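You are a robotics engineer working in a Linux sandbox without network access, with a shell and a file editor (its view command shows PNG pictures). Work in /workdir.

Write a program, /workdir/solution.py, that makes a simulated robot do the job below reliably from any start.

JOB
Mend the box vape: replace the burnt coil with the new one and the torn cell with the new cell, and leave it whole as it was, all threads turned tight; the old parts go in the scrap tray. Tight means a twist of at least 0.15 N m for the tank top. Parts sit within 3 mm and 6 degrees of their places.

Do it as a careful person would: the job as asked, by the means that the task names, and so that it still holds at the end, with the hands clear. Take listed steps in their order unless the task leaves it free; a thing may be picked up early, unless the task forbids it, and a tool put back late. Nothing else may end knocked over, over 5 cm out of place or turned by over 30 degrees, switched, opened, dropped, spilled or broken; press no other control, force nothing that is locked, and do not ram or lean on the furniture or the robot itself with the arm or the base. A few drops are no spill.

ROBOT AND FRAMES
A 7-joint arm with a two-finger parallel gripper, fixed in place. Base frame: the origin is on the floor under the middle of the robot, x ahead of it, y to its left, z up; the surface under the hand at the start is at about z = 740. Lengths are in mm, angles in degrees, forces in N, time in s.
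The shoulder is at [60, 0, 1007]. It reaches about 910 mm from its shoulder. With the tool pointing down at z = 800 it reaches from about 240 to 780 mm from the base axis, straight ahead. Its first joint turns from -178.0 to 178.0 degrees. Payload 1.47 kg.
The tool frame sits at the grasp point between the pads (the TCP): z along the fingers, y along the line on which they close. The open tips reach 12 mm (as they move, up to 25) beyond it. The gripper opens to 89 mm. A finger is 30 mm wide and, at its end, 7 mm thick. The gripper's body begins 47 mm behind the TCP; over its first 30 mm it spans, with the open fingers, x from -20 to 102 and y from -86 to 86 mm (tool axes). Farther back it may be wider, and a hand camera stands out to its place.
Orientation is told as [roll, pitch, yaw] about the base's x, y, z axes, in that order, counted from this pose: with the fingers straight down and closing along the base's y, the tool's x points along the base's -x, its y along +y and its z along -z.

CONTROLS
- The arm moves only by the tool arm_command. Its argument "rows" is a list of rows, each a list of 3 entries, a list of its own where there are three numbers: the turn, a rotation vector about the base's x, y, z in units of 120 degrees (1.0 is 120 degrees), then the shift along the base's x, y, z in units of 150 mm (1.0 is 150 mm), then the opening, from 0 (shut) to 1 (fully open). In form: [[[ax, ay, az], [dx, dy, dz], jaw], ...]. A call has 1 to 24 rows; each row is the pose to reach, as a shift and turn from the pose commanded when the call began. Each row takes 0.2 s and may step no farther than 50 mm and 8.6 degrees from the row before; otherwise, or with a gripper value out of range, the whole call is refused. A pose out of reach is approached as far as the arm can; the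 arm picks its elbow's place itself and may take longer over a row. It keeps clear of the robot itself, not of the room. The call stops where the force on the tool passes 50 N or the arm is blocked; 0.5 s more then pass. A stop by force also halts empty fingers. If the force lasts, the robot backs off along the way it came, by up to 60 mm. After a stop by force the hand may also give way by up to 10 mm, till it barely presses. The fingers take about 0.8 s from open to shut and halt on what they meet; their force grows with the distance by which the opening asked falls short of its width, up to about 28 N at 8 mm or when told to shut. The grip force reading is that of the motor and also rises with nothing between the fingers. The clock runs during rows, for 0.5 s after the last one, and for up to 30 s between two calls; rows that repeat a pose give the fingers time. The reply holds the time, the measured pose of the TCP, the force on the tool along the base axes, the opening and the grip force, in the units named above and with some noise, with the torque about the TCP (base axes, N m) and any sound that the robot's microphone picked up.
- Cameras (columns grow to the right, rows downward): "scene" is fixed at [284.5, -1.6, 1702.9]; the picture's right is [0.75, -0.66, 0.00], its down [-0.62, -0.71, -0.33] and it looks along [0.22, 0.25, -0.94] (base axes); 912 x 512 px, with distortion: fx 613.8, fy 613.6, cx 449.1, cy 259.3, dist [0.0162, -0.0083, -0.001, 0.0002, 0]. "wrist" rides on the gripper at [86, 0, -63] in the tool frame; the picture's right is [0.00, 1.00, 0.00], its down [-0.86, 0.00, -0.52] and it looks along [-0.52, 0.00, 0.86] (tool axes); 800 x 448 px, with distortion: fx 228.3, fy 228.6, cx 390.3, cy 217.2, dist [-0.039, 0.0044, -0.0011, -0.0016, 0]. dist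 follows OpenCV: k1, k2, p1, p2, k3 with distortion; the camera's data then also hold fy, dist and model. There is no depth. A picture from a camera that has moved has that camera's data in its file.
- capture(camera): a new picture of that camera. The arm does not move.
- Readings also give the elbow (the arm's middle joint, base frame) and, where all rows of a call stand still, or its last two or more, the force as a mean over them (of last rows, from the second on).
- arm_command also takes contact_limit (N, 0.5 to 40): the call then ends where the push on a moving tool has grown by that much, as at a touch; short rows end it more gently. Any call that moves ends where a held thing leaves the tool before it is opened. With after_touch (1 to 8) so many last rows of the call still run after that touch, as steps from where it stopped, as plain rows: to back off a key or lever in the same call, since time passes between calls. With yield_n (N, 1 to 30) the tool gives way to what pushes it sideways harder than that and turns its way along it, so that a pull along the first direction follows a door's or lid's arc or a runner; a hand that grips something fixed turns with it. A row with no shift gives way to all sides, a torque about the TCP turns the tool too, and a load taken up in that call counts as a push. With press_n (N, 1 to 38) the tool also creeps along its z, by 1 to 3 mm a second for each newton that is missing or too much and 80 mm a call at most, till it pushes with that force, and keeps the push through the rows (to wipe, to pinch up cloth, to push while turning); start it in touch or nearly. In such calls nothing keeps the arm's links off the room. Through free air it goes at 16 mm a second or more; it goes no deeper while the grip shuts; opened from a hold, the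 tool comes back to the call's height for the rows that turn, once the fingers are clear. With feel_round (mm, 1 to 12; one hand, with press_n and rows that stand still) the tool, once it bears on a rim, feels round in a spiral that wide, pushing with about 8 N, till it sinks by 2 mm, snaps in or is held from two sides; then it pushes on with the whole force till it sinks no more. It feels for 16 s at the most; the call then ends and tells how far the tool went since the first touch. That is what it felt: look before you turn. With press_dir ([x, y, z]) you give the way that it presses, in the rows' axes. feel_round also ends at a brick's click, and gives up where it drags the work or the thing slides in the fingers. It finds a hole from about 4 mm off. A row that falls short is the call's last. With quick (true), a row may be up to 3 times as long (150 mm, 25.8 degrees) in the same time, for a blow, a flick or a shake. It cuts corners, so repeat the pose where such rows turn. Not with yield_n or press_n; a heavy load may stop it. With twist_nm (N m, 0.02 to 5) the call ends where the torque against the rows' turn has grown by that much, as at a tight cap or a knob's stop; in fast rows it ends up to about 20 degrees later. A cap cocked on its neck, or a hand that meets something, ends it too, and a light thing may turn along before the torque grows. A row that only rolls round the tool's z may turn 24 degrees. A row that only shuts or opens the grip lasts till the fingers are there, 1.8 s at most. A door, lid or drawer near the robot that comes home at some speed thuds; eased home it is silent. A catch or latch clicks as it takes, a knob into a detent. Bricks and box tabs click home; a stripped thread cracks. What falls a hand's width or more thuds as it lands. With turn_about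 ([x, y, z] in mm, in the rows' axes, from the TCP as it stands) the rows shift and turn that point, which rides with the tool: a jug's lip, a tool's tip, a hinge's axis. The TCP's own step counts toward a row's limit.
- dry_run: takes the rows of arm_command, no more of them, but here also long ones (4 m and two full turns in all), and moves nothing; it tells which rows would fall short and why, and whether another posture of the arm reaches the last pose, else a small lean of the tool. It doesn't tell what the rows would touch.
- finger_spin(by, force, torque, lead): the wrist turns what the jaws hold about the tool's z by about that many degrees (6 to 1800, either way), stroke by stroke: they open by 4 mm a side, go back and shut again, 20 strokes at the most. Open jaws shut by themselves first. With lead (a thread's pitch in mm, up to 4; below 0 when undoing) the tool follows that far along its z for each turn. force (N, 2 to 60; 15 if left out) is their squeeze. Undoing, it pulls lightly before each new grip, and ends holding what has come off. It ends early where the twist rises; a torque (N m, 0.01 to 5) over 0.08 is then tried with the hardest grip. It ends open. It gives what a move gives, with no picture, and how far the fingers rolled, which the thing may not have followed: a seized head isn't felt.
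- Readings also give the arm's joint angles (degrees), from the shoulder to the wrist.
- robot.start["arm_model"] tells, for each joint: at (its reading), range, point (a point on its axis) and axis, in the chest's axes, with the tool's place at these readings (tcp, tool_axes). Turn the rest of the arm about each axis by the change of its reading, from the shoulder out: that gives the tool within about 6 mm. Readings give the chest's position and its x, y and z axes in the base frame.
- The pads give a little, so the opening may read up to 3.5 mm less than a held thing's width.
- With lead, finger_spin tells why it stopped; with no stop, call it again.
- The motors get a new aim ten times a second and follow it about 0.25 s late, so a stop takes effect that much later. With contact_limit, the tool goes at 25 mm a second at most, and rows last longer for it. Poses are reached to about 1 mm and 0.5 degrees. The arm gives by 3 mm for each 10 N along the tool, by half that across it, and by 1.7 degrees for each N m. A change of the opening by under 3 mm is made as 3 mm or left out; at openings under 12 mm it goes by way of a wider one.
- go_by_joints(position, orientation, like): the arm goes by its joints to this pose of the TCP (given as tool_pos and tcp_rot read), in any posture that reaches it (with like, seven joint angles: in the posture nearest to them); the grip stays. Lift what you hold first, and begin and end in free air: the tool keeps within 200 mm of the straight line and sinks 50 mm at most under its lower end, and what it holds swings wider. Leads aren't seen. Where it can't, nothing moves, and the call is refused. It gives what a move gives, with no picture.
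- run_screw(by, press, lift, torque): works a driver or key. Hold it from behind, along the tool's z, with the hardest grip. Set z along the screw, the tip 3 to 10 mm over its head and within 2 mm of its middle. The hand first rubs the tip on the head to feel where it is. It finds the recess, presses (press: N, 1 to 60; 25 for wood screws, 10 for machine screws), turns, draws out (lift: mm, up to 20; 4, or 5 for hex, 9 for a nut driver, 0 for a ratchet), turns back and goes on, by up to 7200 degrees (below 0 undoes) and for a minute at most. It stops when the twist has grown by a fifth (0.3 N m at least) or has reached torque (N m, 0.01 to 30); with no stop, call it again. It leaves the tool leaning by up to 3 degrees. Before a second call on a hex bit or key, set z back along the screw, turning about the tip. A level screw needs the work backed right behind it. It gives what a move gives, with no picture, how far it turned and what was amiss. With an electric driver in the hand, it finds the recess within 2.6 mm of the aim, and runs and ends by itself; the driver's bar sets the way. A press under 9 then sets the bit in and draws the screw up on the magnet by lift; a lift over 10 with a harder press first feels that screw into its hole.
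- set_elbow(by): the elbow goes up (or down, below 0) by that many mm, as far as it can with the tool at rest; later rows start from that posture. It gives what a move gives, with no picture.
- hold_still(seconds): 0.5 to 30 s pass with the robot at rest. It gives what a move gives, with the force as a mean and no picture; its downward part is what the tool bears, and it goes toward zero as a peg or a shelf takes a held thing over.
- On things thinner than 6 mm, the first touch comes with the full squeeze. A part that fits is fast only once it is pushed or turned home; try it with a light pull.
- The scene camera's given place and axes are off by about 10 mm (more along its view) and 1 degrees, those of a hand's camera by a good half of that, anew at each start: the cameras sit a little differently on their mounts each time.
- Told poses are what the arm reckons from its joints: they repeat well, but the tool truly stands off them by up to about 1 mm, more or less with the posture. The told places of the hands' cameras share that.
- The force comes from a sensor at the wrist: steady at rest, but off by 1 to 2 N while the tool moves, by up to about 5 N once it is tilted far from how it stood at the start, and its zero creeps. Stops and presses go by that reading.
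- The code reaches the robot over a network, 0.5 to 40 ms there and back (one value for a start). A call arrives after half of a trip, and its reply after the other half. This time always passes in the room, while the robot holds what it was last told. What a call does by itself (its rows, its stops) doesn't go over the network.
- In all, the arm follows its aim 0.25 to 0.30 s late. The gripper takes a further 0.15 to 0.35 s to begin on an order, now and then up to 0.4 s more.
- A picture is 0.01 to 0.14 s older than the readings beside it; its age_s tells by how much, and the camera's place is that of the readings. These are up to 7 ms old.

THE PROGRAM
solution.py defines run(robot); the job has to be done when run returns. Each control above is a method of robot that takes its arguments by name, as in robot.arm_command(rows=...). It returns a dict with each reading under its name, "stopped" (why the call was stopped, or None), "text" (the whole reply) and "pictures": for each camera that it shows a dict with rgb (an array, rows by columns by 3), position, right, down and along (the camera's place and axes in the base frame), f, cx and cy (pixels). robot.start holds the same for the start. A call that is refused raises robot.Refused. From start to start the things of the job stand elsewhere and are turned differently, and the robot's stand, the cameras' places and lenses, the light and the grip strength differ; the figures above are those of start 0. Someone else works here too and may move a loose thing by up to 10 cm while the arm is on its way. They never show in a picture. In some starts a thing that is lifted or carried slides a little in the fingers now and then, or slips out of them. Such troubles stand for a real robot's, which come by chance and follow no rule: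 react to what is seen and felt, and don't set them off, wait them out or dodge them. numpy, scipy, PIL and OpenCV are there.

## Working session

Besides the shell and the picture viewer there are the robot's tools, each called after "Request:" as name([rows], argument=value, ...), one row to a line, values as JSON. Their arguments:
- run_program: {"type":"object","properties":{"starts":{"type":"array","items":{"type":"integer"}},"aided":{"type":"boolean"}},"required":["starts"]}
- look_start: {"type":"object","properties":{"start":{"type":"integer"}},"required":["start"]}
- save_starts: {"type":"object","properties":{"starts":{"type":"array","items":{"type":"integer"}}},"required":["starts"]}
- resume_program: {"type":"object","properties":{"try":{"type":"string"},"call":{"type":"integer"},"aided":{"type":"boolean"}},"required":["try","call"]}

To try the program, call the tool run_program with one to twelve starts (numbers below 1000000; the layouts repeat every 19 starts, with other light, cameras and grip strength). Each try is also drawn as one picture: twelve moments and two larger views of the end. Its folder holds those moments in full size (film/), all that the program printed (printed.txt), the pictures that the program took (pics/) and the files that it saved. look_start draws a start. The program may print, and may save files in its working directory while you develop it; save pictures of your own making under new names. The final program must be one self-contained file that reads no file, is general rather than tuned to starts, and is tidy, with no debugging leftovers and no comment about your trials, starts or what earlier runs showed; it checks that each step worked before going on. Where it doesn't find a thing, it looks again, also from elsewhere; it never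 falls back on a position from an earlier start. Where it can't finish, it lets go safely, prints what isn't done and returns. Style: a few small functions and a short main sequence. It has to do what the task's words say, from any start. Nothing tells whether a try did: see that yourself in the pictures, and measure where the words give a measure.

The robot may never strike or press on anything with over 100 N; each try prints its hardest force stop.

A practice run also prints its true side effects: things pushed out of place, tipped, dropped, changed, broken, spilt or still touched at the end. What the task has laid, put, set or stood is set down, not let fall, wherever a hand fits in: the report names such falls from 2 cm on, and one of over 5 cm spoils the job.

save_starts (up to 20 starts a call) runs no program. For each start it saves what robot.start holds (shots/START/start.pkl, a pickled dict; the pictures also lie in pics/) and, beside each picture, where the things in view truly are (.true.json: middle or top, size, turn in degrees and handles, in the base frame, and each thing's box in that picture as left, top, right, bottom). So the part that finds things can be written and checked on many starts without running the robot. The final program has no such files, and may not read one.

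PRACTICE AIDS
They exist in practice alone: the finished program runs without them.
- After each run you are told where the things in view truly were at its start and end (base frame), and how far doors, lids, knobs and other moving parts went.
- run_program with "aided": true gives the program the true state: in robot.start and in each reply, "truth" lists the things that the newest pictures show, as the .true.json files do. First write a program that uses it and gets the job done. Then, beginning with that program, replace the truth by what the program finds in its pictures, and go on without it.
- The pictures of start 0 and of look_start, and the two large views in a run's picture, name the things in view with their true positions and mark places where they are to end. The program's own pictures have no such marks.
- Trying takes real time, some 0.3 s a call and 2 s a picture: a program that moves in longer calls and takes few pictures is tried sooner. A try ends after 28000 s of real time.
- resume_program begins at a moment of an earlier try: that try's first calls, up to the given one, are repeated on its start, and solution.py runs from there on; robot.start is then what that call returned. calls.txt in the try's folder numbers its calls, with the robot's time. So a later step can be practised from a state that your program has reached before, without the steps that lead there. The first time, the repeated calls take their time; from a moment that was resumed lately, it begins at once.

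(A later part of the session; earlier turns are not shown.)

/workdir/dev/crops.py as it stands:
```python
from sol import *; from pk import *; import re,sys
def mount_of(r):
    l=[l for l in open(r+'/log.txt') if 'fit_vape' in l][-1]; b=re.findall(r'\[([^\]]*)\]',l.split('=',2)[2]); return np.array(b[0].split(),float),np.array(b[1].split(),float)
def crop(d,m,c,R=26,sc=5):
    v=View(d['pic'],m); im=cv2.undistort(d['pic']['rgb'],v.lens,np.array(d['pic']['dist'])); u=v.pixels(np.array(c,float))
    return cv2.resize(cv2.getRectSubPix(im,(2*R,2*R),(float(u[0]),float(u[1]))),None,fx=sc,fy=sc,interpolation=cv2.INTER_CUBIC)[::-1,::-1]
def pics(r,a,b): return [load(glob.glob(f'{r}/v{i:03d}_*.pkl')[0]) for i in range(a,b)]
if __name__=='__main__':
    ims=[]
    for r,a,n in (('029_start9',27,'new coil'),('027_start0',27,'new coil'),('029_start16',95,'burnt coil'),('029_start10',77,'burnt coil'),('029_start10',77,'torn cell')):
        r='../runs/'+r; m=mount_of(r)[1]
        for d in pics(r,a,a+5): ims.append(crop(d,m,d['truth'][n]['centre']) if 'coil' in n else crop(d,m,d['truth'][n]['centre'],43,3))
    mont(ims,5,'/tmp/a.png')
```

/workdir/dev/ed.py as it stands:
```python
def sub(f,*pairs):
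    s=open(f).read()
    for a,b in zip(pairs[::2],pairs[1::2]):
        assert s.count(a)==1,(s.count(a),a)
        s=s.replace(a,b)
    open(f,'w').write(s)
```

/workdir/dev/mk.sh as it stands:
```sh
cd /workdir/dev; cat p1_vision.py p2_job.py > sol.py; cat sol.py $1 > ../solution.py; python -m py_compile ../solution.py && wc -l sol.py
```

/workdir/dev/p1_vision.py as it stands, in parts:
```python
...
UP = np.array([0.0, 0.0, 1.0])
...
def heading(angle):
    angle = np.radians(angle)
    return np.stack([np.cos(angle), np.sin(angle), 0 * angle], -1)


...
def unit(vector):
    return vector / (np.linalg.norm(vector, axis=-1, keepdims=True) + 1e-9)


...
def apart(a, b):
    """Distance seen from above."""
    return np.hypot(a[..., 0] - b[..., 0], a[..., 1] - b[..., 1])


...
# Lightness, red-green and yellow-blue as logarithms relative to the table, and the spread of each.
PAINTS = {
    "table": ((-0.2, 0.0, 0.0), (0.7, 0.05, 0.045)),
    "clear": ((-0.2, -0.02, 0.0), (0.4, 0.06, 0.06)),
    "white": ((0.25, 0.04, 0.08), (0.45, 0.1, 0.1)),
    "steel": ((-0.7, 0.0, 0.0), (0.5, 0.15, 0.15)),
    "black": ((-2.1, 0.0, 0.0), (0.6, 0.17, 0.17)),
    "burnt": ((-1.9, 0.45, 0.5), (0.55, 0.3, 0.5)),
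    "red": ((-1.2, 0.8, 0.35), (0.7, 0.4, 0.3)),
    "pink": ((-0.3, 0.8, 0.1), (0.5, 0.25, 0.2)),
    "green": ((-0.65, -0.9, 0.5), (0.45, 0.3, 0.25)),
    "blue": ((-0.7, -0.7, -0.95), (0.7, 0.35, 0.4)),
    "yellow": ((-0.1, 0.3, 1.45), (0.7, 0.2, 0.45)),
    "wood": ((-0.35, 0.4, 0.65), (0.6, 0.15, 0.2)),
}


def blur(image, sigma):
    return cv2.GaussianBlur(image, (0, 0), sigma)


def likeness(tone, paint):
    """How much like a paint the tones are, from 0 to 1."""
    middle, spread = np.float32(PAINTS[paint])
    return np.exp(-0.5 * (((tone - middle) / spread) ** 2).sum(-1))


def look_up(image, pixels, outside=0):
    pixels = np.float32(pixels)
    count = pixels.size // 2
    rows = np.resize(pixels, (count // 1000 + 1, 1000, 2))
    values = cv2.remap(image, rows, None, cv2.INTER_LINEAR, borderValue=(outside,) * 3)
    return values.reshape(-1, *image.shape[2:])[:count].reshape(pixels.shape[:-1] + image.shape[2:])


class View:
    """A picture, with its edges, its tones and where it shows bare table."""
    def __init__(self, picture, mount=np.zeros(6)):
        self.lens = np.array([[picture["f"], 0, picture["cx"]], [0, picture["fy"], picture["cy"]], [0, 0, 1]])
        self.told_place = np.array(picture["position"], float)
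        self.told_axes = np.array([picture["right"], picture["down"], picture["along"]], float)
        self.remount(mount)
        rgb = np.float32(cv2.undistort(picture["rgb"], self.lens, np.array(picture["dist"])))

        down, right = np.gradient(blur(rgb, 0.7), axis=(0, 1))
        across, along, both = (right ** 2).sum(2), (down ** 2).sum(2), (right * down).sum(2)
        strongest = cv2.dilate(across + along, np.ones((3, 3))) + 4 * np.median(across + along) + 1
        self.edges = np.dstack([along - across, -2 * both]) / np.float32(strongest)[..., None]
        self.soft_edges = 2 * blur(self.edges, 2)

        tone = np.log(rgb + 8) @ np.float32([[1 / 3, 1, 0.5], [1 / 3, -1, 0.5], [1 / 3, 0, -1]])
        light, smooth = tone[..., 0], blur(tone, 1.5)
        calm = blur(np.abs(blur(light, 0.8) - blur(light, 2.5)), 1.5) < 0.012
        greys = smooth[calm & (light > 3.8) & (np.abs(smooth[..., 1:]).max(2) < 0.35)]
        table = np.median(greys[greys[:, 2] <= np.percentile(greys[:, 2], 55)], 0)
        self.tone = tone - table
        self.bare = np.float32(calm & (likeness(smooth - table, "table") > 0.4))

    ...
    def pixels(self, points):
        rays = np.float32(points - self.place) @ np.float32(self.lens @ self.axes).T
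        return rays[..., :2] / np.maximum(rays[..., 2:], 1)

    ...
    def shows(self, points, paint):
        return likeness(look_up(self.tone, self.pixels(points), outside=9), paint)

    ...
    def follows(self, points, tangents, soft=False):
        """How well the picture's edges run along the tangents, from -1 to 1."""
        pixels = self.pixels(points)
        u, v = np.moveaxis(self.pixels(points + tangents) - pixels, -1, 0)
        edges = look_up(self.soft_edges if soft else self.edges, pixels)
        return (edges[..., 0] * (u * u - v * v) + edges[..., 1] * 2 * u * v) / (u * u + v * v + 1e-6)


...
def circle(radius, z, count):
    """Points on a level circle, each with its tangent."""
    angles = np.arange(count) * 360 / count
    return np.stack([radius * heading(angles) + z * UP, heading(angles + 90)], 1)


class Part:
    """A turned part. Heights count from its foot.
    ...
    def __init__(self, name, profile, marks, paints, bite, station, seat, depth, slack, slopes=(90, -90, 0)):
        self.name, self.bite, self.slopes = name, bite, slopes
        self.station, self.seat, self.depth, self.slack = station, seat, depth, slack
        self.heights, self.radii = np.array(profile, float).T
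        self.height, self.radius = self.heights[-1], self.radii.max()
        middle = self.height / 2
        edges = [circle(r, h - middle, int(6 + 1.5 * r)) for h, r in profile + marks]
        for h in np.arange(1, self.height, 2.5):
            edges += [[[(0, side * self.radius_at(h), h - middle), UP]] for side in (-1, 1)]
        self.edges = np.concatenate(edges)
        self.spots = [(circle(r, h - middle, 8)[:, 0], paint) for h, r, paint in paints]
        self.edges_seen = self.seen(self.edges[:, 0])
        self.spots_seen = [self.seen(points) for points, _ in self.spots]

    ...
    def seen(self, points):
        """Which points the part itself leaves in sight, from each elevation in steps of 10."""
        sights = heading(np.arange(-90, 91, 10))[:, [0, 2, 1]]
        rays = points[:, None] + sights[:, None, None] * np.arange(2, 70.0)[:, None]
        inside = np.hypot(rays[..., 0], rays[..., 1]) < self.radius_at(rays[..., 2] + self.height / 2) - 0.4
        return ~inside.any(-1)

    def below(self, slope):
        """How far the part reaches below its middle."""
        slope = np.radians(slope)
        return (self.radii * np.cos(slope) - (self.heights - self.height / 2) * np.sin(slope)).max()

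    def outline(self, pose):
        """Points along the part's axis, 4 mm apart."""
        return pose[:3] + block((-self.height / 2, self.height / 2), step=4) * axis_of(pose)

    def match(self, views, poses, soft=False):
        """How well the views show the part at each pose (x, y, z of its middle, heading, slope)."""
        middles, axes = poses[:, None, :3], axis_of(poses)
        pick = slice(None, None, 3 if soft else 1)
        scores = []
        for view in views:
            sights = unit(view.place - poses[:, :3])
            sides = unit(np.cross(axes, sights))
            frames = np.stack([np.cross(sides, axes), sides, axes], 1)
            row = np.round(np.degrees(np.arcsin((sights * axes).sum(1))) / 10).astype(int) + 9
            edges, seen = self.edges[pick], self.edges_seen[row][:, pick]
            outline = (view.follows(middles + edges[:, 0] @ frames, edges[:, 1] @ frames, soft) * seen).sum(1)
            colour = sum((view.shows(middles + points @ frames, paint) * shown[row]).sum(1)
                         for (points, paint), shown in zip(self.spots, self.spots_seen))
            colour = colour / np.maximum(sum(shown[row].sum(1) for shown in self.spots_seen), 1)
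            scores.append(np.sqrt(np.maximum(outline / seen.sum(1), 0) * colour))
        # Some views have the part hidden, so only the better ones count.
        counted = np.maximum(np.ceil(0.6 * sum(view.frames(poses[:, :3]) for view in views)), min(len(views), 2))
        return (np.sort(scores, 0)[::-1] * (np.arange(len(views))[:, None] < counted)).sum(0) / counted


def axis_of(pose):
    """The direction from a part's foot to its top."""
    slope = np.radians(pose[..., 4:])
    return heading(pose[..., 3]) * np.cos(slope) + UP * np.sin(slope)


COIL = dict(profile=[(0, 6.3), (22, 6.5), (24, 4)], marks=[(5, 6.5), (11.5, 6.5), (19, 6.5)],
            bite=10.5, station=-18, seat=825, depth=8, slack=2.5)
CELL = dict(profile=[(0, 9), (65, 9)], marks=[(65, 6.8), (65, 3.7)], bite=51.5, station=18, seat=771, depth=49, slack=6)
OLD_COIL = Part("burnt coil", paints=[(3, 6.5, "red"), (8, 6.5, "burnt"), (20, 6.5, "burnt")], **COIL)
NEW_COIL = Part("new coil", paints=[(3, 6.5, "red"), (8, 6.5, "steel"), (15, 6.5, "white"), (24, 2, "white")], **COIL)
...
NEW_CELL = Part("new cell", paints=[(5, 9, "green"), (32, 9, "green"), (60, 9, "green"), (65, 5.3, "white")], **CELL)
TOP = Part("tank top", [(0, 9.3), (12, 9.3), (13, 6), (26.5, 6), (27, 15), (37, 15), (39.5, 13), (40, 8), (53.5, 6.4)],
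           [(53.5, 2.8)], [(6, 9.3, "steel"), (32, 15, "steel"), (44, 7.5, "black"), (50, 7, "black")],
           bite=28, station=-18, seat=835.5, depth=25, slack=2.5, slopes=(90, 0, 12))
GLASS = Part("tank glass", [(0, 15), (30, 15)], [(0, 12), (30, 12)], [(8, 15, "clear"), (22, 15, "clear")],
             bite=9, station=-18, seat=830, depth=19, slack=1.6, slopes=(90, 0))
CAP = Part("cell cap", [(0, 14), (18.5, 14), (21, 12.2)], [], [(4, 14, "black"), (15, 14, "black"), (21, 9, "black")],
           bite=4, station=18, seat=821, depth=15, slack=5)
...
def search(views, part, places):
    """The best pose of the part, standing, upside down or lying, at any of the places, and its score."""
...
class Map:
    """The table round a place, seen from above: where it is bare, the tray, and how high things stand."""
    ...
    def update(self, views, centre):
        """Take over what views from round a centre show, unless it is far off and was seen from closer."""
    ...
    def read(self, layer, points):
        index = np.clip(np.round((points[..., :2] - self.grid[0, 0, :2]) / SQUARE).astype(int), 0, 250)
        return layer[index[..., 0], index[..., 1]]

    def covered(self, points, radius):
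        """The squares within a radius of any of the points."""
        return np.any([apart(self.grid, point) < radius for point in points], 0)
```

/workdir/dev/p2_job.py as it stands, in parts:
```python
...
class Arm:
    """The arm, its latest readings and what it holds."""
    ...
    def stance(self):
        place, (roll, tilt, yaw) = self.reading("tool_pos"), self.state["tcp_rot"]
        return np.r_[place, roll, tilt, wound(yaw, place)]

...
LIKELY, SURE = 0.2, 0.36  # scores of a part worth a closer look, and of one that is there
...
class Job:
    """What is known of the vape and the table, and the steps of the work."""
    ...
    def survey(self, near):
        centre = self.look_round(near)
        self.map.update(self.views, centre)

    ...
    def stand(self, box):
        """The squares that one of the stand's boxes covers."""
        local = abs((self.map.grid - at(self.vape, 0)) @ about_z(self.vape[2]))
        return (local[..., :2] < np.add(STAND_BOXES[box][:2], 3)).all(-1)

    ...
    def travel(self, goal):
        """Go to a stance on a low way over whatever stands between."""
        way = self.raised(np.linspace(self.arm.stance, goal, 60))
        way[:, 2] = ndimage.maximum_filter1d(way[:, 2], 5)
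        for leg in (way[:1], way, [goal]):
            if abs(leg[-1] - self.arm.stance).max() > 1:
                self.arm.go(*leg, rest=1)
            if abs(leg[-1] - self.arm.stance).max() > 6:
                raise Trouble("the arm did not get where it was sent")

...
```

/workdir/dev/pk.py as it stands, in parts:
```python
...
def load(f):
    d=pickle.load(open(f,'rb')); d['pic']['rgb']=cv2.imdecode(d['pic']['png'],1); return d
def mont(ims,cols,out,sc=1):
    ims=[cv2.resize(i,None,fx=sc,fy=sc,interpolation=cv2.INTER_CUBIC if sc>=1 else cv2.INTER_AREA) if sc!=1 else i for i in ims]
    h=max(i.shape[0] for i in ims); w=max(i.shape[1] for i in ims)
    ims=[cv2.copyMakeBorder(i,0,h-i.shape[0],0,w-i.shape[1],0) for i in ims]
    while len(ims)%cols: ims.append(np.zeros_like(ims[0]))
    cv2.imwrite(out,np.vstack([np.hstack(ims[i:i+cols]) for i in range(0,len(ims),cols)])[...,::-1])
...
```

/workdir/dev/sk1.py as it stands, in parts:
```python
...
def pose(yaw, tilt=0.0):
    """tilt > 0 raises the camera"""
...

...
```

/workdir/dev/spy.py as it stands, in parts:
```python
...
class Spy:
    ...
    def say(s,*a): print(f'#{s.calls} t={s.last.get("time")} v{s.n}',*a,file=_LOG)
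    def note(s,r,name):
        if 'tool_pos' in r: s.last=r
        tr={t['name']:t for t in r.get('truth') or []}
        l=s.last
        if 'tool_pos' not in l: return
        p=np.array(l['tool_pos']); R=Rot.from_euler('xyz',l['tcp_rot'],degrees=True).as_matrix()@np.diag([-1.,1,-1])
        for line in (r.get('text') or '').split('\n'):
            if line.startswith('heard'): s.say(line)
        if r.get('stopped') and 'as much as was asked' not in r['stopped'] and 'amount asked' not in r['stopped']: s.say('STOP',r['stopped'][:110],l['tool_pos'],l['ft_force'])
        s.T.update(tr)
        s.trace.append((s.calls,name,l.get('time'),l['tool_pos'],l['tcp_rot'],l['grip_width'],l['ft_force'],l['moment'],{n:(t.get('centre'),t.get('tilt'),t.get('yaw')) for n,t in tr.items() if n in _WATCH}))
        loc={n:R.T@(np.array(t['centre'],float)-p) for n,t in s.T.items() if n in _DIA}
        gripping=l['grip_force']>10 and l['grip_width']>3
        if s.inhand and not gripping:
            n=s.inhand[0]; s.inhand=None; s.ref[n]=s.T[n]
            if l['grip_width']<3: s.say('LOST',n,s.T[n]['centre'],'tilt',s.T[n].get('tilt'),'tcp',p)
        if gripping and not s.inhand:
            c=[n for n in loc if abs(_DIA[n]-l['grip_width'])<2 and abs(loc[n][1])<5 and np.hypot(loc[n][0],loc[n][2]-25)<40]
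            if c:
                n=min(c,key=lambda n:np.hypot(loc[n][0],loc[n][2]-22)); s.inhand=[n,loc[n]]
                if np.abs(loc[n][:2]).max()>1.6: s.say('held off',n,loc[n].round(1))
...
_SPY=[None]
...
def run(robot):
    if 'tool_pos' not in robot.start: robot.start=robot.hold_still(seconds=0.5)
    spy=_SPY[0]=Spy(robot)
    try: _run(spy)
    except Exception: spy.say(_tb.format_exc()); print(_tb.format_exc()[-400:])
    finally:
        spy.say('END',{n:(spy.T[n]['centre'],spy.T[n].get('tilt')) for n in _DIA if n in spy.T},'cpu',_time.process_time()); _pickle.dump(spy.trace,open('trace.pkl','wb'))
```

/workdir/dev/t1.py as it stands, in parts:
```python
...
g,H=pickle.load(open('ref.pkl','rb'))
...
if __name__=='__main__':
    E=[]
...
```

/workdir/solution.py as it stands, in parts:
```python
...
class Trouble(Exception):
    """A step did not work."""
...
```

View /tmp/b.png

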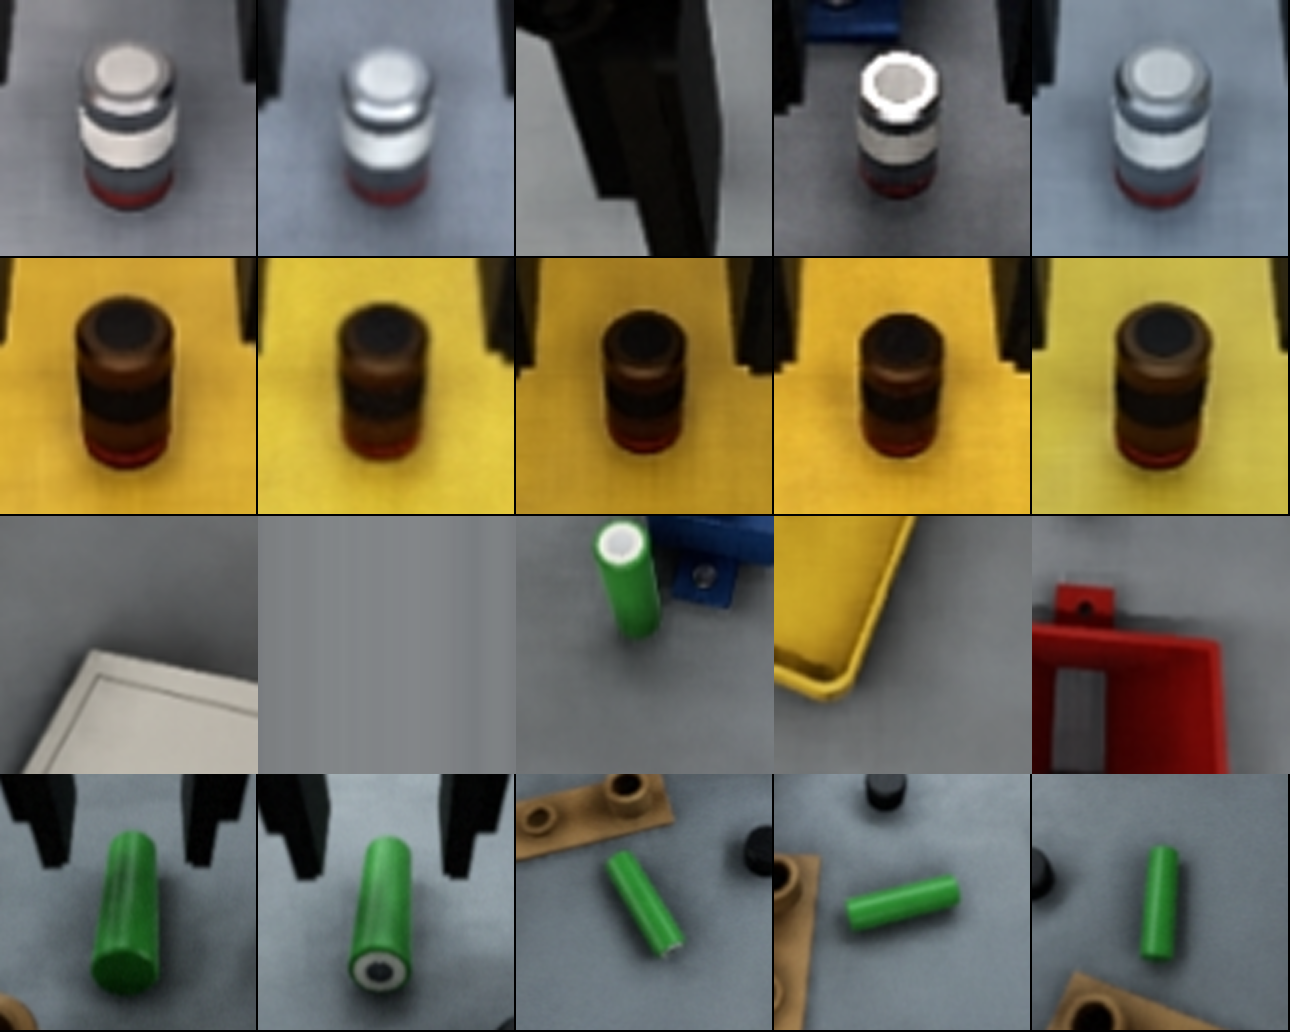

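```bash
cd /workdir/dev; python - <<'E'
from ed import sub
s=open('p1_vision.py').read()
a=s.index("        middle = self.height / 2\n"); b=s.index("    def below(")
s=s[:a]+'''        self.edges = self.wires(profile + marks, 0)
        self.halo = self.wires(profile, 4)[::2, 0]
        self.spots = np.vstack([circle(r, h - self.height / 2, 12)[:, 0] for h, r, _ in paints])
        self.paints = np.repeat([paint for _, _, paint in paints], 12)
        self.edges_seen = self.in_sight(self.edges[:, 0], -0.4, 2)
        self.halo_seen = self.in_sight(self.halo, 3, -70)
        self.spots_seen = self.in_sight(self.spots, 0.5, 1.5)

    def wires(self, rings, gap):
        """Points with tangents on the rings and the two flanks, a gap off the part. It is seen from +x."""
        middle, stretch = self.height / 2, 1 + 2 * gap / self.height
        edges = [circle(r + gap, (h - middle) * stretch, int(6 + 1.5 * r)) for h, r in rings]
        for h in np.arange(1, self.height, 2.5):
            radius = np.interp(h, self.heights, self.radii) + gap
            edges += [[[(0, side * radius, h - middle), UP]] for side in (-1, 1)]
        return np.concatenate(edges)

    def in_sight(self, points, gap, start):
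        """From each elevation in steps of 10: whose line of sight, from start on, stays a gap off the part."""
        sights = heading(np.arange(-90, 91, 10))[:, [0, 2, 1]]
        x, y, z = np.moveaxis(points[:, None] + sights[:, None, None] * np.arange(start, 70)[:, None], -1, 0)
        radii = np.interp(z + self.height / 2, self.heights, self.radii)
        return ~((np.hypot(x, y) < radii + gap) & (abs(z) < self.height / 2 + gap)).any(-1)

'''+s[b:]
a=s.index("    def match("); b=s.index("        # Some views have")
s=s[:a]+'''    def evidence(self, view, poses, soft):
        """How well one view shows the part's edges, its paints, and background all round it, at each pose."""
        sights, axes = unit(view.place - poses[:, :3]), axis_of(poses)
        sides = unit(np.cross(axes, sights))
        middles, frames = poses[:, None, :3], np.stack([np.cross(sides, axes), sides, axes], 1)
        row = np.round(np.degrees(np.arcsin((sights * axes).sum(1))) / 10).astype(int) + 9
        some = slice(None, None, 3 if soft else 1)
        terms = [(view.follows(middles + self.edges[some, 0] @ frames, self.edges[some, 1] @ frames, soft), self.edges_seen),
                 (view.shows(middles + self.spots[some] @ frames, self.paints[some]), self.spots_seen),
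                 (look_up(view.background, view.pixels(middles + self.halo[some] @ frames)), self.halo_seen)]
        return [(values * seen[row, some]).sum(1).clip(0) / seen[row, some].sum(1).clip(1) for values, seen in terms]

    def match(self, views, poses, soft=False):
        """How well the views show the part at each pose (x, y, z of its middle, heading, slope)."""
        edges, paints, halo = np.swapaxes([self.evidence(view, poses, soft) for view in views], 0, 1)
        scores = np.sqrt(edges) * paints * halo
'''+s[b:]
a=s.index("OLD_COIL = Part("); b=s.index("TOP = Part(")
s=s[:a]+'''OLD_COIL = Part("burnt coil", paints=[(0, 3, "burnt"), (3, 6.5, "red"), (8, 6.5, "burnt"), (15, 6.5, "black"),
                                      (20.5, 6.5, "burnt"), (24, 2, "black")], **COIL)
NEW_COIL = Part("new coil", paints=[(0, 3, "steel"), (3, 6.5, "red"), (13.5, 6.5, "white"), (16.5, 6.5, "white"),
                                    (24, 2, "white")], **COIL)
OLD_CELL, NEW_CELL = (Part(name, paints=[(0, 4, wrap), (5, 9, wrap), (25, 9, wrap), (42, 9, wrap), (65, 5.3, "white")], **CELL)
                      for name, wrap in (("torn cell", "pink"), ("new cell", "green")))
'''+s[b:]
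open('p1_vision.py','w').write(s)
sub('p1_vision.py','''    """How much like a paint the tones are, from 0 to 1."""
    middle, spread = np.float32(PAINTS[paint])
''','''    """How much like a paint, or each like its own, the tones are, from 0 to 1."""
    middle, spread = np.float32([PAINTS[name] for name in np.atleast_1d(paint)]).swapaxes(0, 1)
''','''        self.bare = np''','''        self.background = np.max([likeness(self.tone, paint) for paint in ("shade", "yellow", "wood", "blue")], 0)
        self.bare = np''','''    "clear":''','''    "shade": ((-0.3, 0.0, 0.0), (0.45, 0.08, 0.08)),
    "clear":''')
E
sh mk.sh
cat > ds.py <<'E'
from crops import *
import t1,os
PARTS={p.name:p for p in (NEW_COIL,OLD_COIL,NEW_CELL,OLD_CELL,TOP,GLASS,CAP)}
def calib(r): return (t1.H[r][:3],t1.H[r][3:]) if r in t1.H else mount_of(r)
def true_pose(d,part,vape):
    t=d['truth'].get(part.name)
    if t is None or t['centre'][2]>790 or (d['w']<2*part.radius+3 and apart(np.array(t['centre']),np.array(d['pos']))<30): return None
    fl=744.5 if t['foot_top_z'][0]>742.5 else 740
    if t['tilt']<10: return np.r_[t['centre'][:2],fl+part.height/2,0,90]
    if abs(t['tilt']-90)<15: return np.r_[t['centre'][:2],fl+part.radius,t['yaw']-90,0]
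def surveys(r):
    fs=sorted(glob.glob(r+'/v*_survey.pkl'))
    if fs: return [fs]
    fs=sorted(glob.glob(r+'/v*_look_round.pkl')); out=[]; cur=[]
    for f in fs:
        k=int(os.path.basename(f)[1:4])
        if cur and k!=last+1: cur=[]
        cur.append(f); last=k
        if len(cur)==5: out.append(cur); cur=[]
    return out
NEW=[r for r in sorted(glob.glob('../runs/0[2-9]*')) if os.path.exists(r+'/log.txt') and glob.glob(r+'/v*_look_round.pkl')]
E
cat > t4.py <<'E'
from ds import *
from collections import defaultdict
S=defaultdict(list)
for r in t1.RUNS+NEW:
    vape,m=calib(r); fs=sorted(glob.glob(r+'/v*.pkl'))[1:]
    for f in fs[::4]:
        d=load(f); v=None
        for n,part in PARTS.items():
            p=true_pose(d,part,vape)
            if p is None or n not in d['seen'] or apart(p,np.array(d['pos']))>110: continue
            v=v or View(d['pic'],m)
            if not v.frames(p[:3]): continue
            s=unit(v.place-p[:3]); ax=axis_of(p); sd=unit(np.cross(ax,s)); F=np.array([np.cross(sd,ax),sd,ax]); row=int(round(np.degrees(np.arcsin(s@ax))/10))+9
            T=look_up(v.tone,v.pixels(p[:3]+part.spots@F),9)
            for k in range(len(T)//12):
                sel=part.spots_seen[row,k*12:k*12+12]
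                S[n,round(part.spots[k*12,2]+part.height/2,1),part.paints[k*12],int(p[4])]+=list(T[k*12:k*12+12][sel])
            S[n,-1,'halo',int(p[4])]+=list(look_up(v.tone,v.pixels(p[:3]+part.halo@F),9)[part.halo_seen[row]])
for k in sorted(S):
    a=np.array(S[k])
    if len(a)>15: q=np.percentile(a,[16,50,84],axis=0); print(k[0],k[1],k[2],k[3],len(a),*[q[:,i].round(2) for i in range(3)])
E
time python t4.py
```

```text
933 sol.py
burnt coil -1 halo 90 1019 [-0.47 -0.33 -0.18] [0.23 0.26 0.29] [1.23 1.39 1.53]
burnt coil 3.0 red 90 201 [-1.9  -1.69 -1.18] [0.48 0.72 1.14] [1.26 1.54 1.82]
burnt coil 8.0 burnt 90 201 [-2.13 -1.92 -1.61] [0.5  0.7  0.84] [1.01 1.3  1.62]
burnt coil 15.0 black 90 141 [-2.5  -2.36 -2.12] [0.24 0.42 0.63] [0.35 0.59 0.97]
burnt coil 20.5 burnt 90 141 [-2.16 -1.95 -1.64] [0.49 0.63 0.76] [0.88 1.07 1.55]
burnt coil 24.0 black 90 576 [-2.   -1.68 -1.54] [0.12 0.18 0.25] [0.15 0.25 0.42]
cell cap -1 halo 90 1429 [-0.63 -0.3  -0.06] [-0.02 -0.01 -0.  ] [-0.03 -0.02 -0.01]
cell cap 4.0 black 90 153 [-2.47 -2.12 -1.3 ] [-0.08 -0.03  0.04] [-0.1  -0.04  0.02]
cell cap 15.0 black 90 153 [-2.3  -2.1  -1.76] [-0.06 -0.01  0.05] [-0.11 -0.06  0.01]
cell cap 21.0 black 90 552 [-2.2  -1.95 -1.43] [-0.02  0.02  0.06] [-0.08 -0.03  0.02]
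new cell -1 halo 0 156 [-0.68 -0.39 -0.15] [-0.07 -0.03 -0.01] [-0.02 -0.01  0.  ]
new cell -1 halo 90 2581 [-0.69 -0.24 -0.01] [-0.03 -0.01  0.01] [-0.01  0.    0.03]
new cell 0.0 green 0 24 [-1.06 -0.82 -0.6 ] [-0.78 -0.61 -0.41] [0.19 0.29 0.4 ]
new cell 5.0 green 0 20 [-0.7  -0.44 -0.28] [-0.86 -0.7  -0.62] [0.32 0.42 0.51]
new cell 5.0 green 90 167 [-1.83 -1.23 -0.9 ] [-0.99 -0.68 -0.02] [0.11 0.36 0.54]
new cell 25.0 green 0 20 [-0.72 -0.44 -0.27] [-0.86 -0.73 -0.63] [0.34 0.43 0.52]
new cell 25.0 green 90 167 [-1.64 -0.95 -0.66] [-0.99 -0.83 -0.08] [0.09 0.43 0.52]
new cell 42.0 green 0 20 [-0.72 -0.43 -0.27] [-0.88 -0.74 -0.64] [0.34 0.41 0.5 ]
new cell 42.0 green 90 167 [-1.72 -0.85 -0.59] [-0.99 -0.86 -0.09] [0.1  0.45 0.53]
new cell 65.0 white 90 804 [0.24 0.45 0.65] [-0.01  0.03  0.06] [0.07 0.09 0.12]
new coil -1 halo 0 47 [-0.54 -0.35 -0.05] [-0.01 -0.    0.07] [-0.01 -0.01  0.12]
new coil -1 halo 90 735 [-0.52 -0.29 -0.09] [-0.01 -0.    0.01] [-0.02 -0.    0.01]
new coil 3.0 red 90 119 [-1.48 -1.16 -0.8 ] [0.08 0.18 0.5 ] [0.02 0.08 0.24]
new coil 13.5 white 90 101 [-0.58 -0.04  0.14] [0.02 0.04 0.06] [0.06 0.08 0.11]
new coil 16.5 white 90 85 [-0.68  0.02  0.15] [0.02 0.03 0.05] [0.05 0.07 0.11]
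new coil 24.0 white 90 420 [-0.02  0.55  0.66] [0.03 0.04 0.06] [0.05 0.09 0.1 ]
tank glass -1 halo 90 1320 [-0.25 -0.11  0.03] [-0.01 -0.    0.01] [-0.01 -0.    0.01]
tank glass 8.0 clear 90 131 [-0.34 -0.21 -0.09] [-0.02 -0.01 -0.  ] [-0.01  0.    0.01]
tank glass 22.0 clear 90 131 [-0.35 -0.24 -0.09] [-0.03 -0.01 -0.01] [-0.01  0.    0.01]
tank top -1 halo 90 3196 [-0.57 -0.26 -0.01] [-0.02 -0.01  0.01] [-0.03 -0.01  0.01]
tank top 6.0 steel 90 270 [-1.02 -0.84 -0.7 ] [-0.04 -0.03 -0.01] [-0.06 -0.04 -0.02]
tank top 32.0 steel 90 270 [-0.77 -0.58 -0.44] [-0.04 -0.02 -0.01] [-0.05 -0.03 -0.01]
tank top 44.0 black 90 366 [-2.58 -2.34 -1.92] [-0.03  0.02  0.07] [-0.07 -0.01  0.06]
tank top 50.0 black 90 430 [-2.46 -2.18 -1.71] [-0.03  0.01  0.07] [-0.08 -0.02  0.05]
torn cell -1 halo 90 760 [-0.82 -0.43 -0.23] [0.2  0.29 0.34] [0.83 1.44 1.61]
torn cell 5.0 pink 90 54 [-1.06 -0.71 -0.55] [0.7  0.81 0.88] [0.26 0.49 0.96]
torn cell 25.0 pink 90 54 [-0.69 -0.35 -0.24] [0.72 0.8  0.88] [0.15 0.25 0.47]
torn cell 42.0 pink 90 54 [-0.49 -0.21 -0.11] [0.65 0.78 0.85] [0.08 0.14 0.31]
torn cell 65.0 white 90 240 [0.18 0.37 0.55] [0.03 0.06 0.11] [0.05 0.07 0.09]
real	0m31.351s
user	0m29.924s
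sys	0m1.709s
```

```bash
cd /workdir/dev; python - <<'E'
from ed import sub
s=open('p1_vision.py').read()
a=s.index("PAINTS = {"); b=s.index("def blur(")
s=s[:a]+'''PAINTS = {
    "table": ((-0.2, 0.0, 0.0), (0.7, 0.05, 0.045)),
    "shade": ((-0.3, 0.0, -0.01), (0.6, 0.08, 0.07)),
    "clear": ((-0.2, -0.01, 0.0), (0.4, 0.06, 0.06)),
    "white": ((0.35, 0.04, 0.09), (0.45, 0.07, 0.06)),
    "steel": ((-0.6, -0.02, -0.02), (0.8, 0.12, 0.12)),
    "black": ((-2.1, 0.0, 0.0), (0.6, 0.17, 0.17)),
    "burnt": ((-1.9, 0.45, 0.7), (0.5, 0.35, 0.7)),
    "red": ((-1.1, 0.65, 0.3), (0.7, 0.4, 0.3)),
    "pink": ((-0.35, 0.8, 0.2), (0.5, 0.25, 0.3)),
    "green": ((-0.8, -0.8, 0.42), (0.6, 0.3, 0.25)),
    "blue": ((-0.7, -0.7, -0.95), (0.7, 0.35, 0.4)),
    "yellow": ((-0.2, 0.3, 1.45), (0.7, 0.2, 0.45)),
    "wood": ((-0.35, 0.4, 0.65), (0.6, 0.15, 0.2)),
}


'''+s[b:]
a=s.index("OLD_COIL = Part("); b=s.index("NEW_COIL = Part(")
s=s[:a]+'''OLD_COIL = Part("burnt coil", paints=[(0, 3, "burnt"), (8, 6.5, "burnt"), (18, 6.5, "burnt"), (24, 3, "burnt")],
                slopes=(90, 0), **COIL)
'''+s[b:]
open('p1_vision.py','w').write(s)
E
sh mk.sh
cat > t5.py <<'E'
from ds import *
import multiprocessing as mp,time
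cv2.setNumThreads(1)
def one(job):
    r,fs=job; vape,m=calib(r); D=[load(f) for f in fs]; V=[View(d['pic'],m) for d in D]; c=np.mean([d['pos'] for d in D],0)
    J=Job.__new__(Job); J.vape=vape; J.map=M=Map(vape); M.update(V,c); out=[]
    wanted=~(M.bare|M.tray_floor|M.wide|J.stand(0))&M.covered([c],350)
    for n,part in PARTS.items():
        tp=true_pose(D[-1],part,vape); w=wanted
        ev=lambda p:np.array([np.ravel(part.evidence(v,p[None],False)) for v in V])
        if tp is not None and apart(tp,c)<350:
            near=M.covered(part.outline(tp),part.radius+8); w=wanted&~near
            p,s=search(V,part,M.floor[wanted&near])
            out.append((r,fs[0][-19:-15],n,True,s,apart(tp,c),p,tp,None if p is None else ev(p)))
        if n not in sys.argv[1:] and len(sys.argv)>1: continue
        p,s=search(V,part,M.floor[w])
        if p is not None and (tp is None or apart(p,tp)>part.radius+6): out.append((r,fs[0][-19:-15],n,False,s,apart(p,c),p,tp,ev(p)))
    return out
if __name__=='__main__':
    jobs=[(r,fs) for r in t1.RUNS[::2] for fs in surveys(r)]+[(r,fs) for r in NEW for fs in surveys(r)[1::2][:7]]
    R=sum(mp.Pool(2).map(one,jobs,1),[]); pickle.dump(R,open('/tmp/R.pkl','wb')); print(len(jobs))
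    for n in PARTS:
        T=sorted([x for x in R if x[2]==n and x[3]],key=lambda x:x[5]); F=sorted([x for x in R if x[2]==n and not x[3]],key=lambda x:-x[4])
        print(n,'TRUE',' '.join(f"{x[5]:.0f}:{x[4]:.2f}"+('L' if x[7][4]==0 else '')+('!' if x[6] is None or apart(x[6],x[7])>3 or axis_of(x[6])@axis_of(x[7])<.9 else '') for x in T))
        print('   FALSE',' '.join(f"{x[5]:.0f}:{x[4]:.2f}" for x in F[:14]))
E
time OMP_NUM_THREADS=1 python t5.py
```

```text
933 sol.py
41
new coil TRUE 3:0.27 4:0.18L! 4:0.26 22:0.32 63:0.35 83:0.38 84:0.39 89:0.38 95:0.41 95:0.39 95:0.38 96:0.41 104:0.39 119:0.41 120:0.43 138:0.20L! 140:0.14L! 148:0.42 148:0.42 150:0.38 151:0.39 167:0.46 175:0.21L! 176:0.38 201:0.23L! 201:0.17L! 239:0.20L! 288:0.37
   FALSE 74:0.35 74:0.28 64:0.28 54:0.28 93:0.27 144:0.27 65:0.26 78:0.26 78:0.26 68:0.25 124:0.24 92:0.23 55:0.23 65:0.22
burnt coil TRUE 63:0.49 133:0.24 150:0.13 153:0.27 173:0.16 174:0.12 174:0.11 180:0.13! 180:0.04! 180:0.06! 182:0.08! 182:0.07! 182:0.06! 189:0.38 214:0.09! 222:0.07! 236:0.08! 274:0.09! 276:0.14! 288:0.14! 297:0.12! 312:0.08! 328:0.11!
   FALSE 117:0.19 117:0.18 107:0.18 117:0.18 117:0.18 155:0.17 142:0.17 146:0.16 128:0.15 153:0.15 152:0.15 94:0.15 153:0.15 199:0.14
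new cell TRUE 3:0.50L 78:0.43 78:0.45 86:0.52 99:0.46 103:0.36L! 124:0.43 126:0.42 128:0.43 148:0.41 153:0.23 153:0.23 153:0.23 153:0.21! 153:0.22 157:0.25 162:0.33 164:0.35L! 166:0.31L! 166:0.30L! 166:0.34L 181:0.48 181:0.46 181:0.48 182:0.47 182:0.49 183:0.37L 198:0.24! 207:0.33 215:0.50 247:0.39 247:0.42 247:0.38 248:0.16 264:0.00! 270:0.42 290:0.00! 300:0.39 340:0.18
   FALSE 175:0.23 114:0.23 233:0.22 150:0.20 248:0.18 224:0.18 148:0.16 148:0.15 233:0.15 325:0.15 143:0.10 145:0.08 121:0.08 197:0.08
torn cell TRUE 115:0.28 148:0.15 152:0.15 199:0.12 309:0.18
   FALSE 86:0.38 78:0.37 99:0.37 78:0.36 127:0.30 183:0.29 162:0.28 125:0.27 214:0.26 124:0.24 247:0.22 272:0.22 182:0.21 247:0.21
tank top TRUE 4:0.53 4:0.40 7:0.53 62:0.48 79:0.55 96:0.43 100:0.41 107:0.42 107:0.42 107:0.42 109:0.51 110:0.47 114:0.41 123:0.52 138:0.46 159:0.38 168:0.36 179:0.29 195:0.46
   FALSE 322:0.25 331:0.25 332:0.24 313:0.24 338:0.23 74:0.23 102:0.23 334:0.23 310:0.23 337:0.22 289:0.22 273:0.22 12:0.22 13:0.22
tank glass TRUE 3:0.51 9:0.48 59:0.55 69:0.50 93:0.45 134:0.32 137:0.34 138:0.32 165:0.35 182:0.25 182:0.44 194:0.48 225:0.34 239:0.37 244:0.23 278:0.34
   FALSE 114:0.39 293:0.39 294:0.38 265:0.37 305:0.36 310:0.35 25:0.34 280:0.34 86:0.34 289:0.34 156:0.34 116:0.34 86:0.33 4:0.33
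cell cap TRUE 3:0.58! 4:0.48 81:0.56! 99:0.47 105:0.47! 109:0.53 120:0.53
   FALSE 229:0.25 114:0.19 217:0.18 8:0.18 6:0.17 127:0.17 6:0.16 111:0.16 88:0.15 110:0.15 100:0.14 71:0.14 290:0.14 256:0.14
real	3m50.263s
user	7m24.566s
sys	0m0.956s
```

```bash
cd /workdir/dev; cat > t6.py <<'E'
from ds import *
R=pickle.load(open('/tmp/R.pkl','rb')); n=sys.argv[1]; part=PARTS[n]; np.set_printoptions(suppress=True,precision=2,linewidth=200)
T=sorted([x for x in R if x[2]==n and x[3] and x[6] is not None and x[5]<float(sys.argv[2])],key=lambda x:x[4])[:int(sys.argv[3])]; F=sorted([x for x in R if x[2]==n and not x[3]],key=lambda x:-x[4])[:int(sys.argv[4])]
ims=[]
for r,f,_,ok,s,dist,p,tp,ev in T+F:
    k=int(np.argmax(np.sqrt(ev[:,0])*ev[:,1]*ev[:,2])); d=pics(r,int(f[1:])+k,int(f[1:])+k+1)[0]; m=calib(r)[1]
    best=ev[np.argsort(-np.sqrt(ev[:,0])*ev[:,1]*ev[:,2])[:3]].mean(0)
    print(len(ims),r[-11:],f,ok,round(s,2),round(dist),p.round(),tp if ok else (p[:2]-calib(r)[0][:2]).round(),best)
    ims.append(lab(crop(d,m,p[:3],25 if 'coil' in n else 50,8 if 'coil' in n else 4)[::2,::2].copy(),f'{len(ims)} {"T" if ok else "F"} {s:.2f}'))
mont(ims,6,'/tmp/b.png')
E
python t6.py "new coil" 100 6 12
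```

```text
0 /029_start9 v027 True 0.18 4 [428. 338. 746.  58.   0.] [ 433.   336.   746.5 -190.     0. ] [0.1  0.61 0.91]
1 /027_start0 v027 True 0.26 4 [488. 298. 752.   0.  90.] [487. 297. 752.   0.  90.] [0.33 0.5  0.91]
2 /029_start2 v027 True 0.27 3 [617. 288. 752.   0.  90.] [617. 287. 752.   0.  90.] [0.29 0.58 0.86]
3 029_start16 v027 True 0.32 22 [620. 344. 752.   0.  90.] [620. 344. 752.   0.  90.] [0.27 0.66 0.95]
4 029_start16 v038 True 0.35 63 [627. 412. 752.   0.  90.] [628. 411. 752.   0.  90.] [0.27 0.73 0.94]Traceback (most recent call last):
  File "/workdir/dev/t6.py", line 6, in <module>
    k=int(np.argmax(np.sqrt(ev[:,0])*ev[:,1]*ev[:,2])); d=pics(r,int(f[1:])+k,int(f[1:])+k+1)[0]; m=calib(r)[1]
                                                                 ~~~^^^^^^^
ValueError: invalid literal for int() with base 10: '14/'
```

View /tmp/b.png

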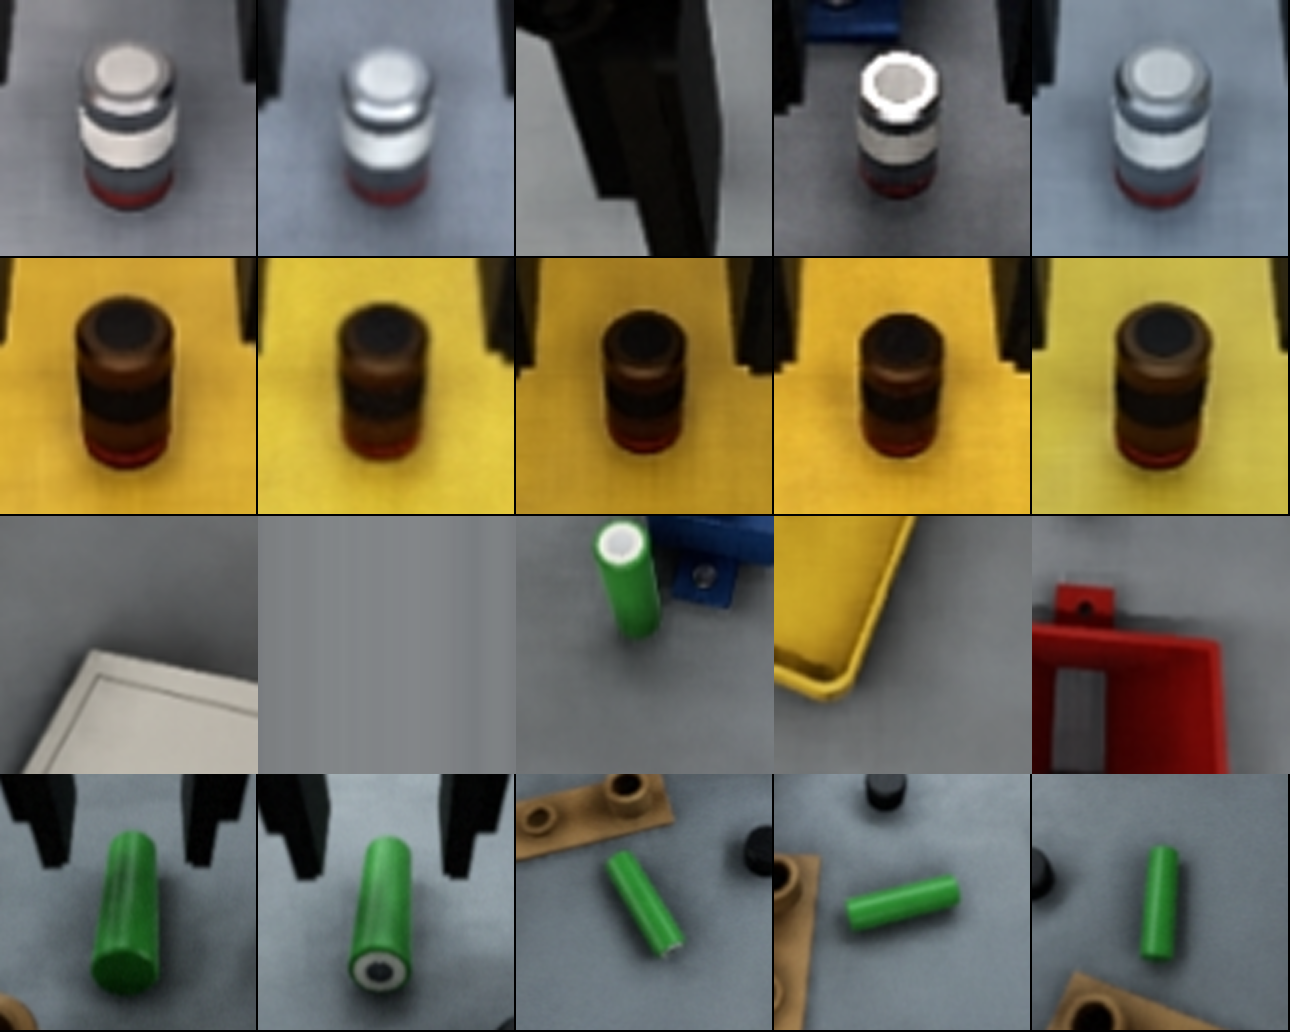

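```bash
cd /workdir/dev; sed -i "s/fs\[0\]\[-19:-15\]/os.path.basename(fs[0])[:4]/g" t5.py; sed -i "s/^for r,f,_,ok,s,dist,p,tp,ev in T+F:/for r,f,_,ok,s,dist,p,tp,ev in T+F:\n    if f[0]!='v': f=os.path.basename(surveys(r)[0][0])[:4]/" t6.py; rm /tmp/b.png; python t6.py "new coil" 100 6 12
```

```text
0 /029_start9 v027 True 0.18 4 [428. 338. 746.  58.   0.] [ 433.   336.   746.5 -190.     0. ] [0.1  0.61 0.91]
1 /027_start0 v027 True 0.26 4 [488. 298. 752.   0.  90.] [487. 297. 752.   0.  90.] [0.33 0.5  0.91]
2 /029_start2 v027 True 0.27 3 [617. 288. 752.   0.  90.] [617. 287. 752.   0.  90.] [0.29 0.58 0.86]
3 029_start16 v027 True 0.32 22 [620. 344. 752.   0.  90.] [620. 344. 752.   0.  90.] [0.27 0.66 0.95]
4 029_start16 v038 True 0.35 63 [627. 412. 752.   0.  90.] [628. 411. 752.   0.  90.] [0.27 0.73 0.94]
5 026_start14 v002 True 0.38 89 [624. 295. 752.   0.  90.] [624. 295. 752.   0.  90.] [0.3  0.77 0.91]
6 /029_start9 v067 False 0.35 74 [499. 151. 752.   0. -90.] [-121. -124.] [0.22 0.8  0.93]
7 /029_start9 v047 False 0.28 74 [495. 171. 752.   0. -90.] [-125. -104.] [0.2  0.65 0.96]
8 /029_start9 v057 False 0.28 64 [489. 155. 752.   0. -90.] [-131. -120.] [0.17 0.69 0.94]
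9 /027_start0 v072 False 0.28 54 [536. 197. 752.   0. -90.] [-34.  22.] [0.16 0.77 0.87]
10 /029_start9 v017 False 0.27 93 [537. 247. 752.   0. -90.] [-83. -28.] [0.22 0.65 0.91]
11 029_start16 v027 False 0.27 144 [475. 263. 752.   0. -90.] [-95. -12.] [0.15 0.79 0.87]
12 029_start16 v050 False 0.26 65 [536. 253. 752.   0. -90.] [-34. -22.] [0.16 0.71 0.88]
13 /026_start3 v002 False 0.26 78 [ 646. -102.  752.    0.  -90.] [26. 74.] [0.13 0.75 0.94]
14 029_start16 v017 False 0.26 78 [598. 349. 752.   0. -90.] [28. 73.] [0.13 0.74 0.95]
15 /029_start2 v039 False 0.25 68 [537. 158. 752.   0. -90.] [-33. -17.] [0.15 0.71 0.85]
16 /029_start9 v027 False 0.24 124 [522. 247. 752.   0. -90.] [-98. -28.] [0.24 0.55 0.87]
17 029_start10 v027 False 0.23 92 [573. 186. 752.   0. -90.] [-97.  11.] [0.13 0.78 0.86]
```

View /tmp/b.png

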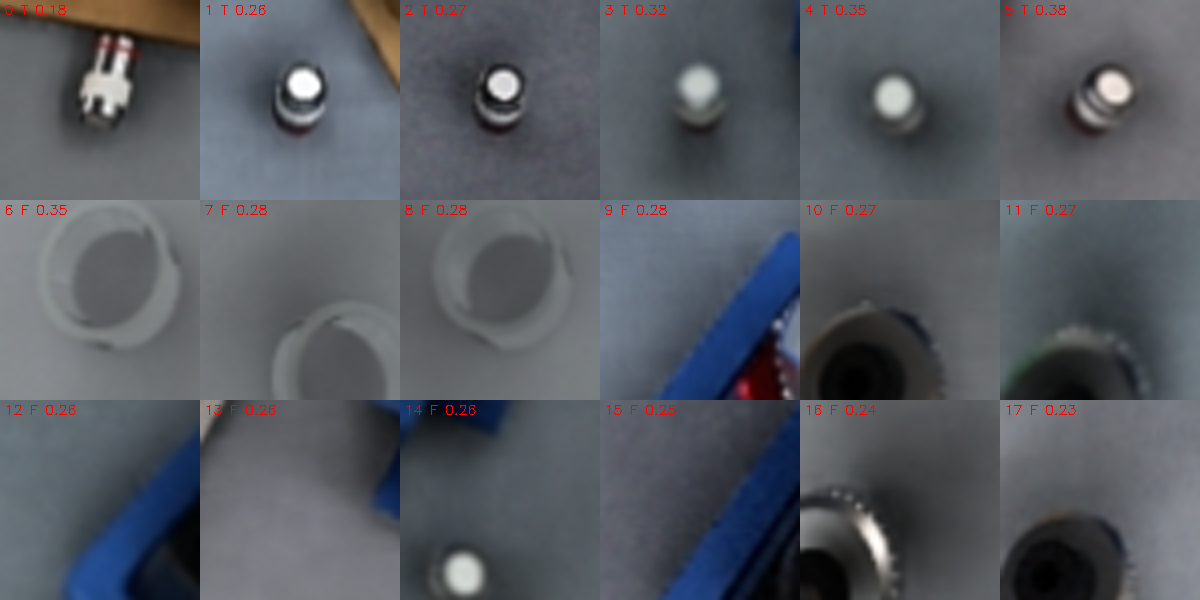

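```bash
cd /workdir/dev; cat > inject.py <<'E'

# ---- development only: drop parts on purpose
_rs=np.random.default_rng(int(_time.time()))
_dropped={}
_go=Arm.go
def _go2(self,*way,**k):
    if self.load and len(way)>10 and _sys._getframe(1).f_code.co_name=='travel':
        key=(self.load.part.name,_sys._getframe(2).f_code.co_name)
        if key not in _dropped and abs(self.stance[4])<3:
            _dropped[key]=1
            if _rs.random()<P_DROP:
                n=int(_rs.integers(8,55)); _go(self,*way[:n],**{**k,'rest':0}); v=unit(way[min(n+4,59)][:3]-way[n][:3])*20/150
                _SPY[0].say('DROP',key,self.stance.round())
                self.robot.arm_command(rows=[[[0,0,0],list(v*(i+1)),(2*self.load.part.radius+10)/88.8] for i in range(2)])
                self.state=self.robot.arm_command(rows=[[[0,0,0],[0,0,0.1],0]]*2); self.load=None
                raise Slip
    return _go(self,*way,**k)
Arm.go=_go2
def _tfind(self,part):
    self.survey(self.last_seen.get(part,self.vape)); t=_SPY[0].T[part.name]
    if apart(np.array(t['centre']),self.last_seen.get(part,self.vape))>25: self.survey(np.array(t['centre']))
    t=_SPY[0].T[part.name]; _SPY[0].say('TRUTH',t)
    if t['foot_top_z'][0]>750: raise Trouble('on something')
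    slope=90 if t['tilt']<25 else -90 if t['tilt']>155 else 90-t['tilt']
    if part is GLASS: slope=abs(slope)
    p=np.r_[t['centre'][:2],self.map.read(self.map.floor,np.array(t['centre']))[2]+part.below(slope),t['yaw']-90,slope]
    self.last_seen[part]=p; return p
if TRUE_FIND:
    Job.find=_tfind; SURE=0.05
E
python - <<'E'
from ed import sub
sub('p2_job.py','''                raise Trouble("the arm did not get where it was sent")''','''                raise Trouble("the arm did not get where it was sent")''')
sub('spy.py',"        s.T.update(tr)\n","        s.T.update(tr)\n        if 'short' in (r.get('text') or '') and name=='arm_command': s.say('SHORT',r['text'][:400].replace('\\n',' | '),l['joint angles'])\n")
sub('spy.py',"spy.say('END',","spy.say('LAST',spy.last['text'][:600].replace('\\n',' | ')); spy.say('END',")
E
sh mk.sh spy.py; (echo "P_DROP=0.9; TRUE_FIND=True"; cat inject.py) >> ../solution.py
```

```text
933 sol.py
```

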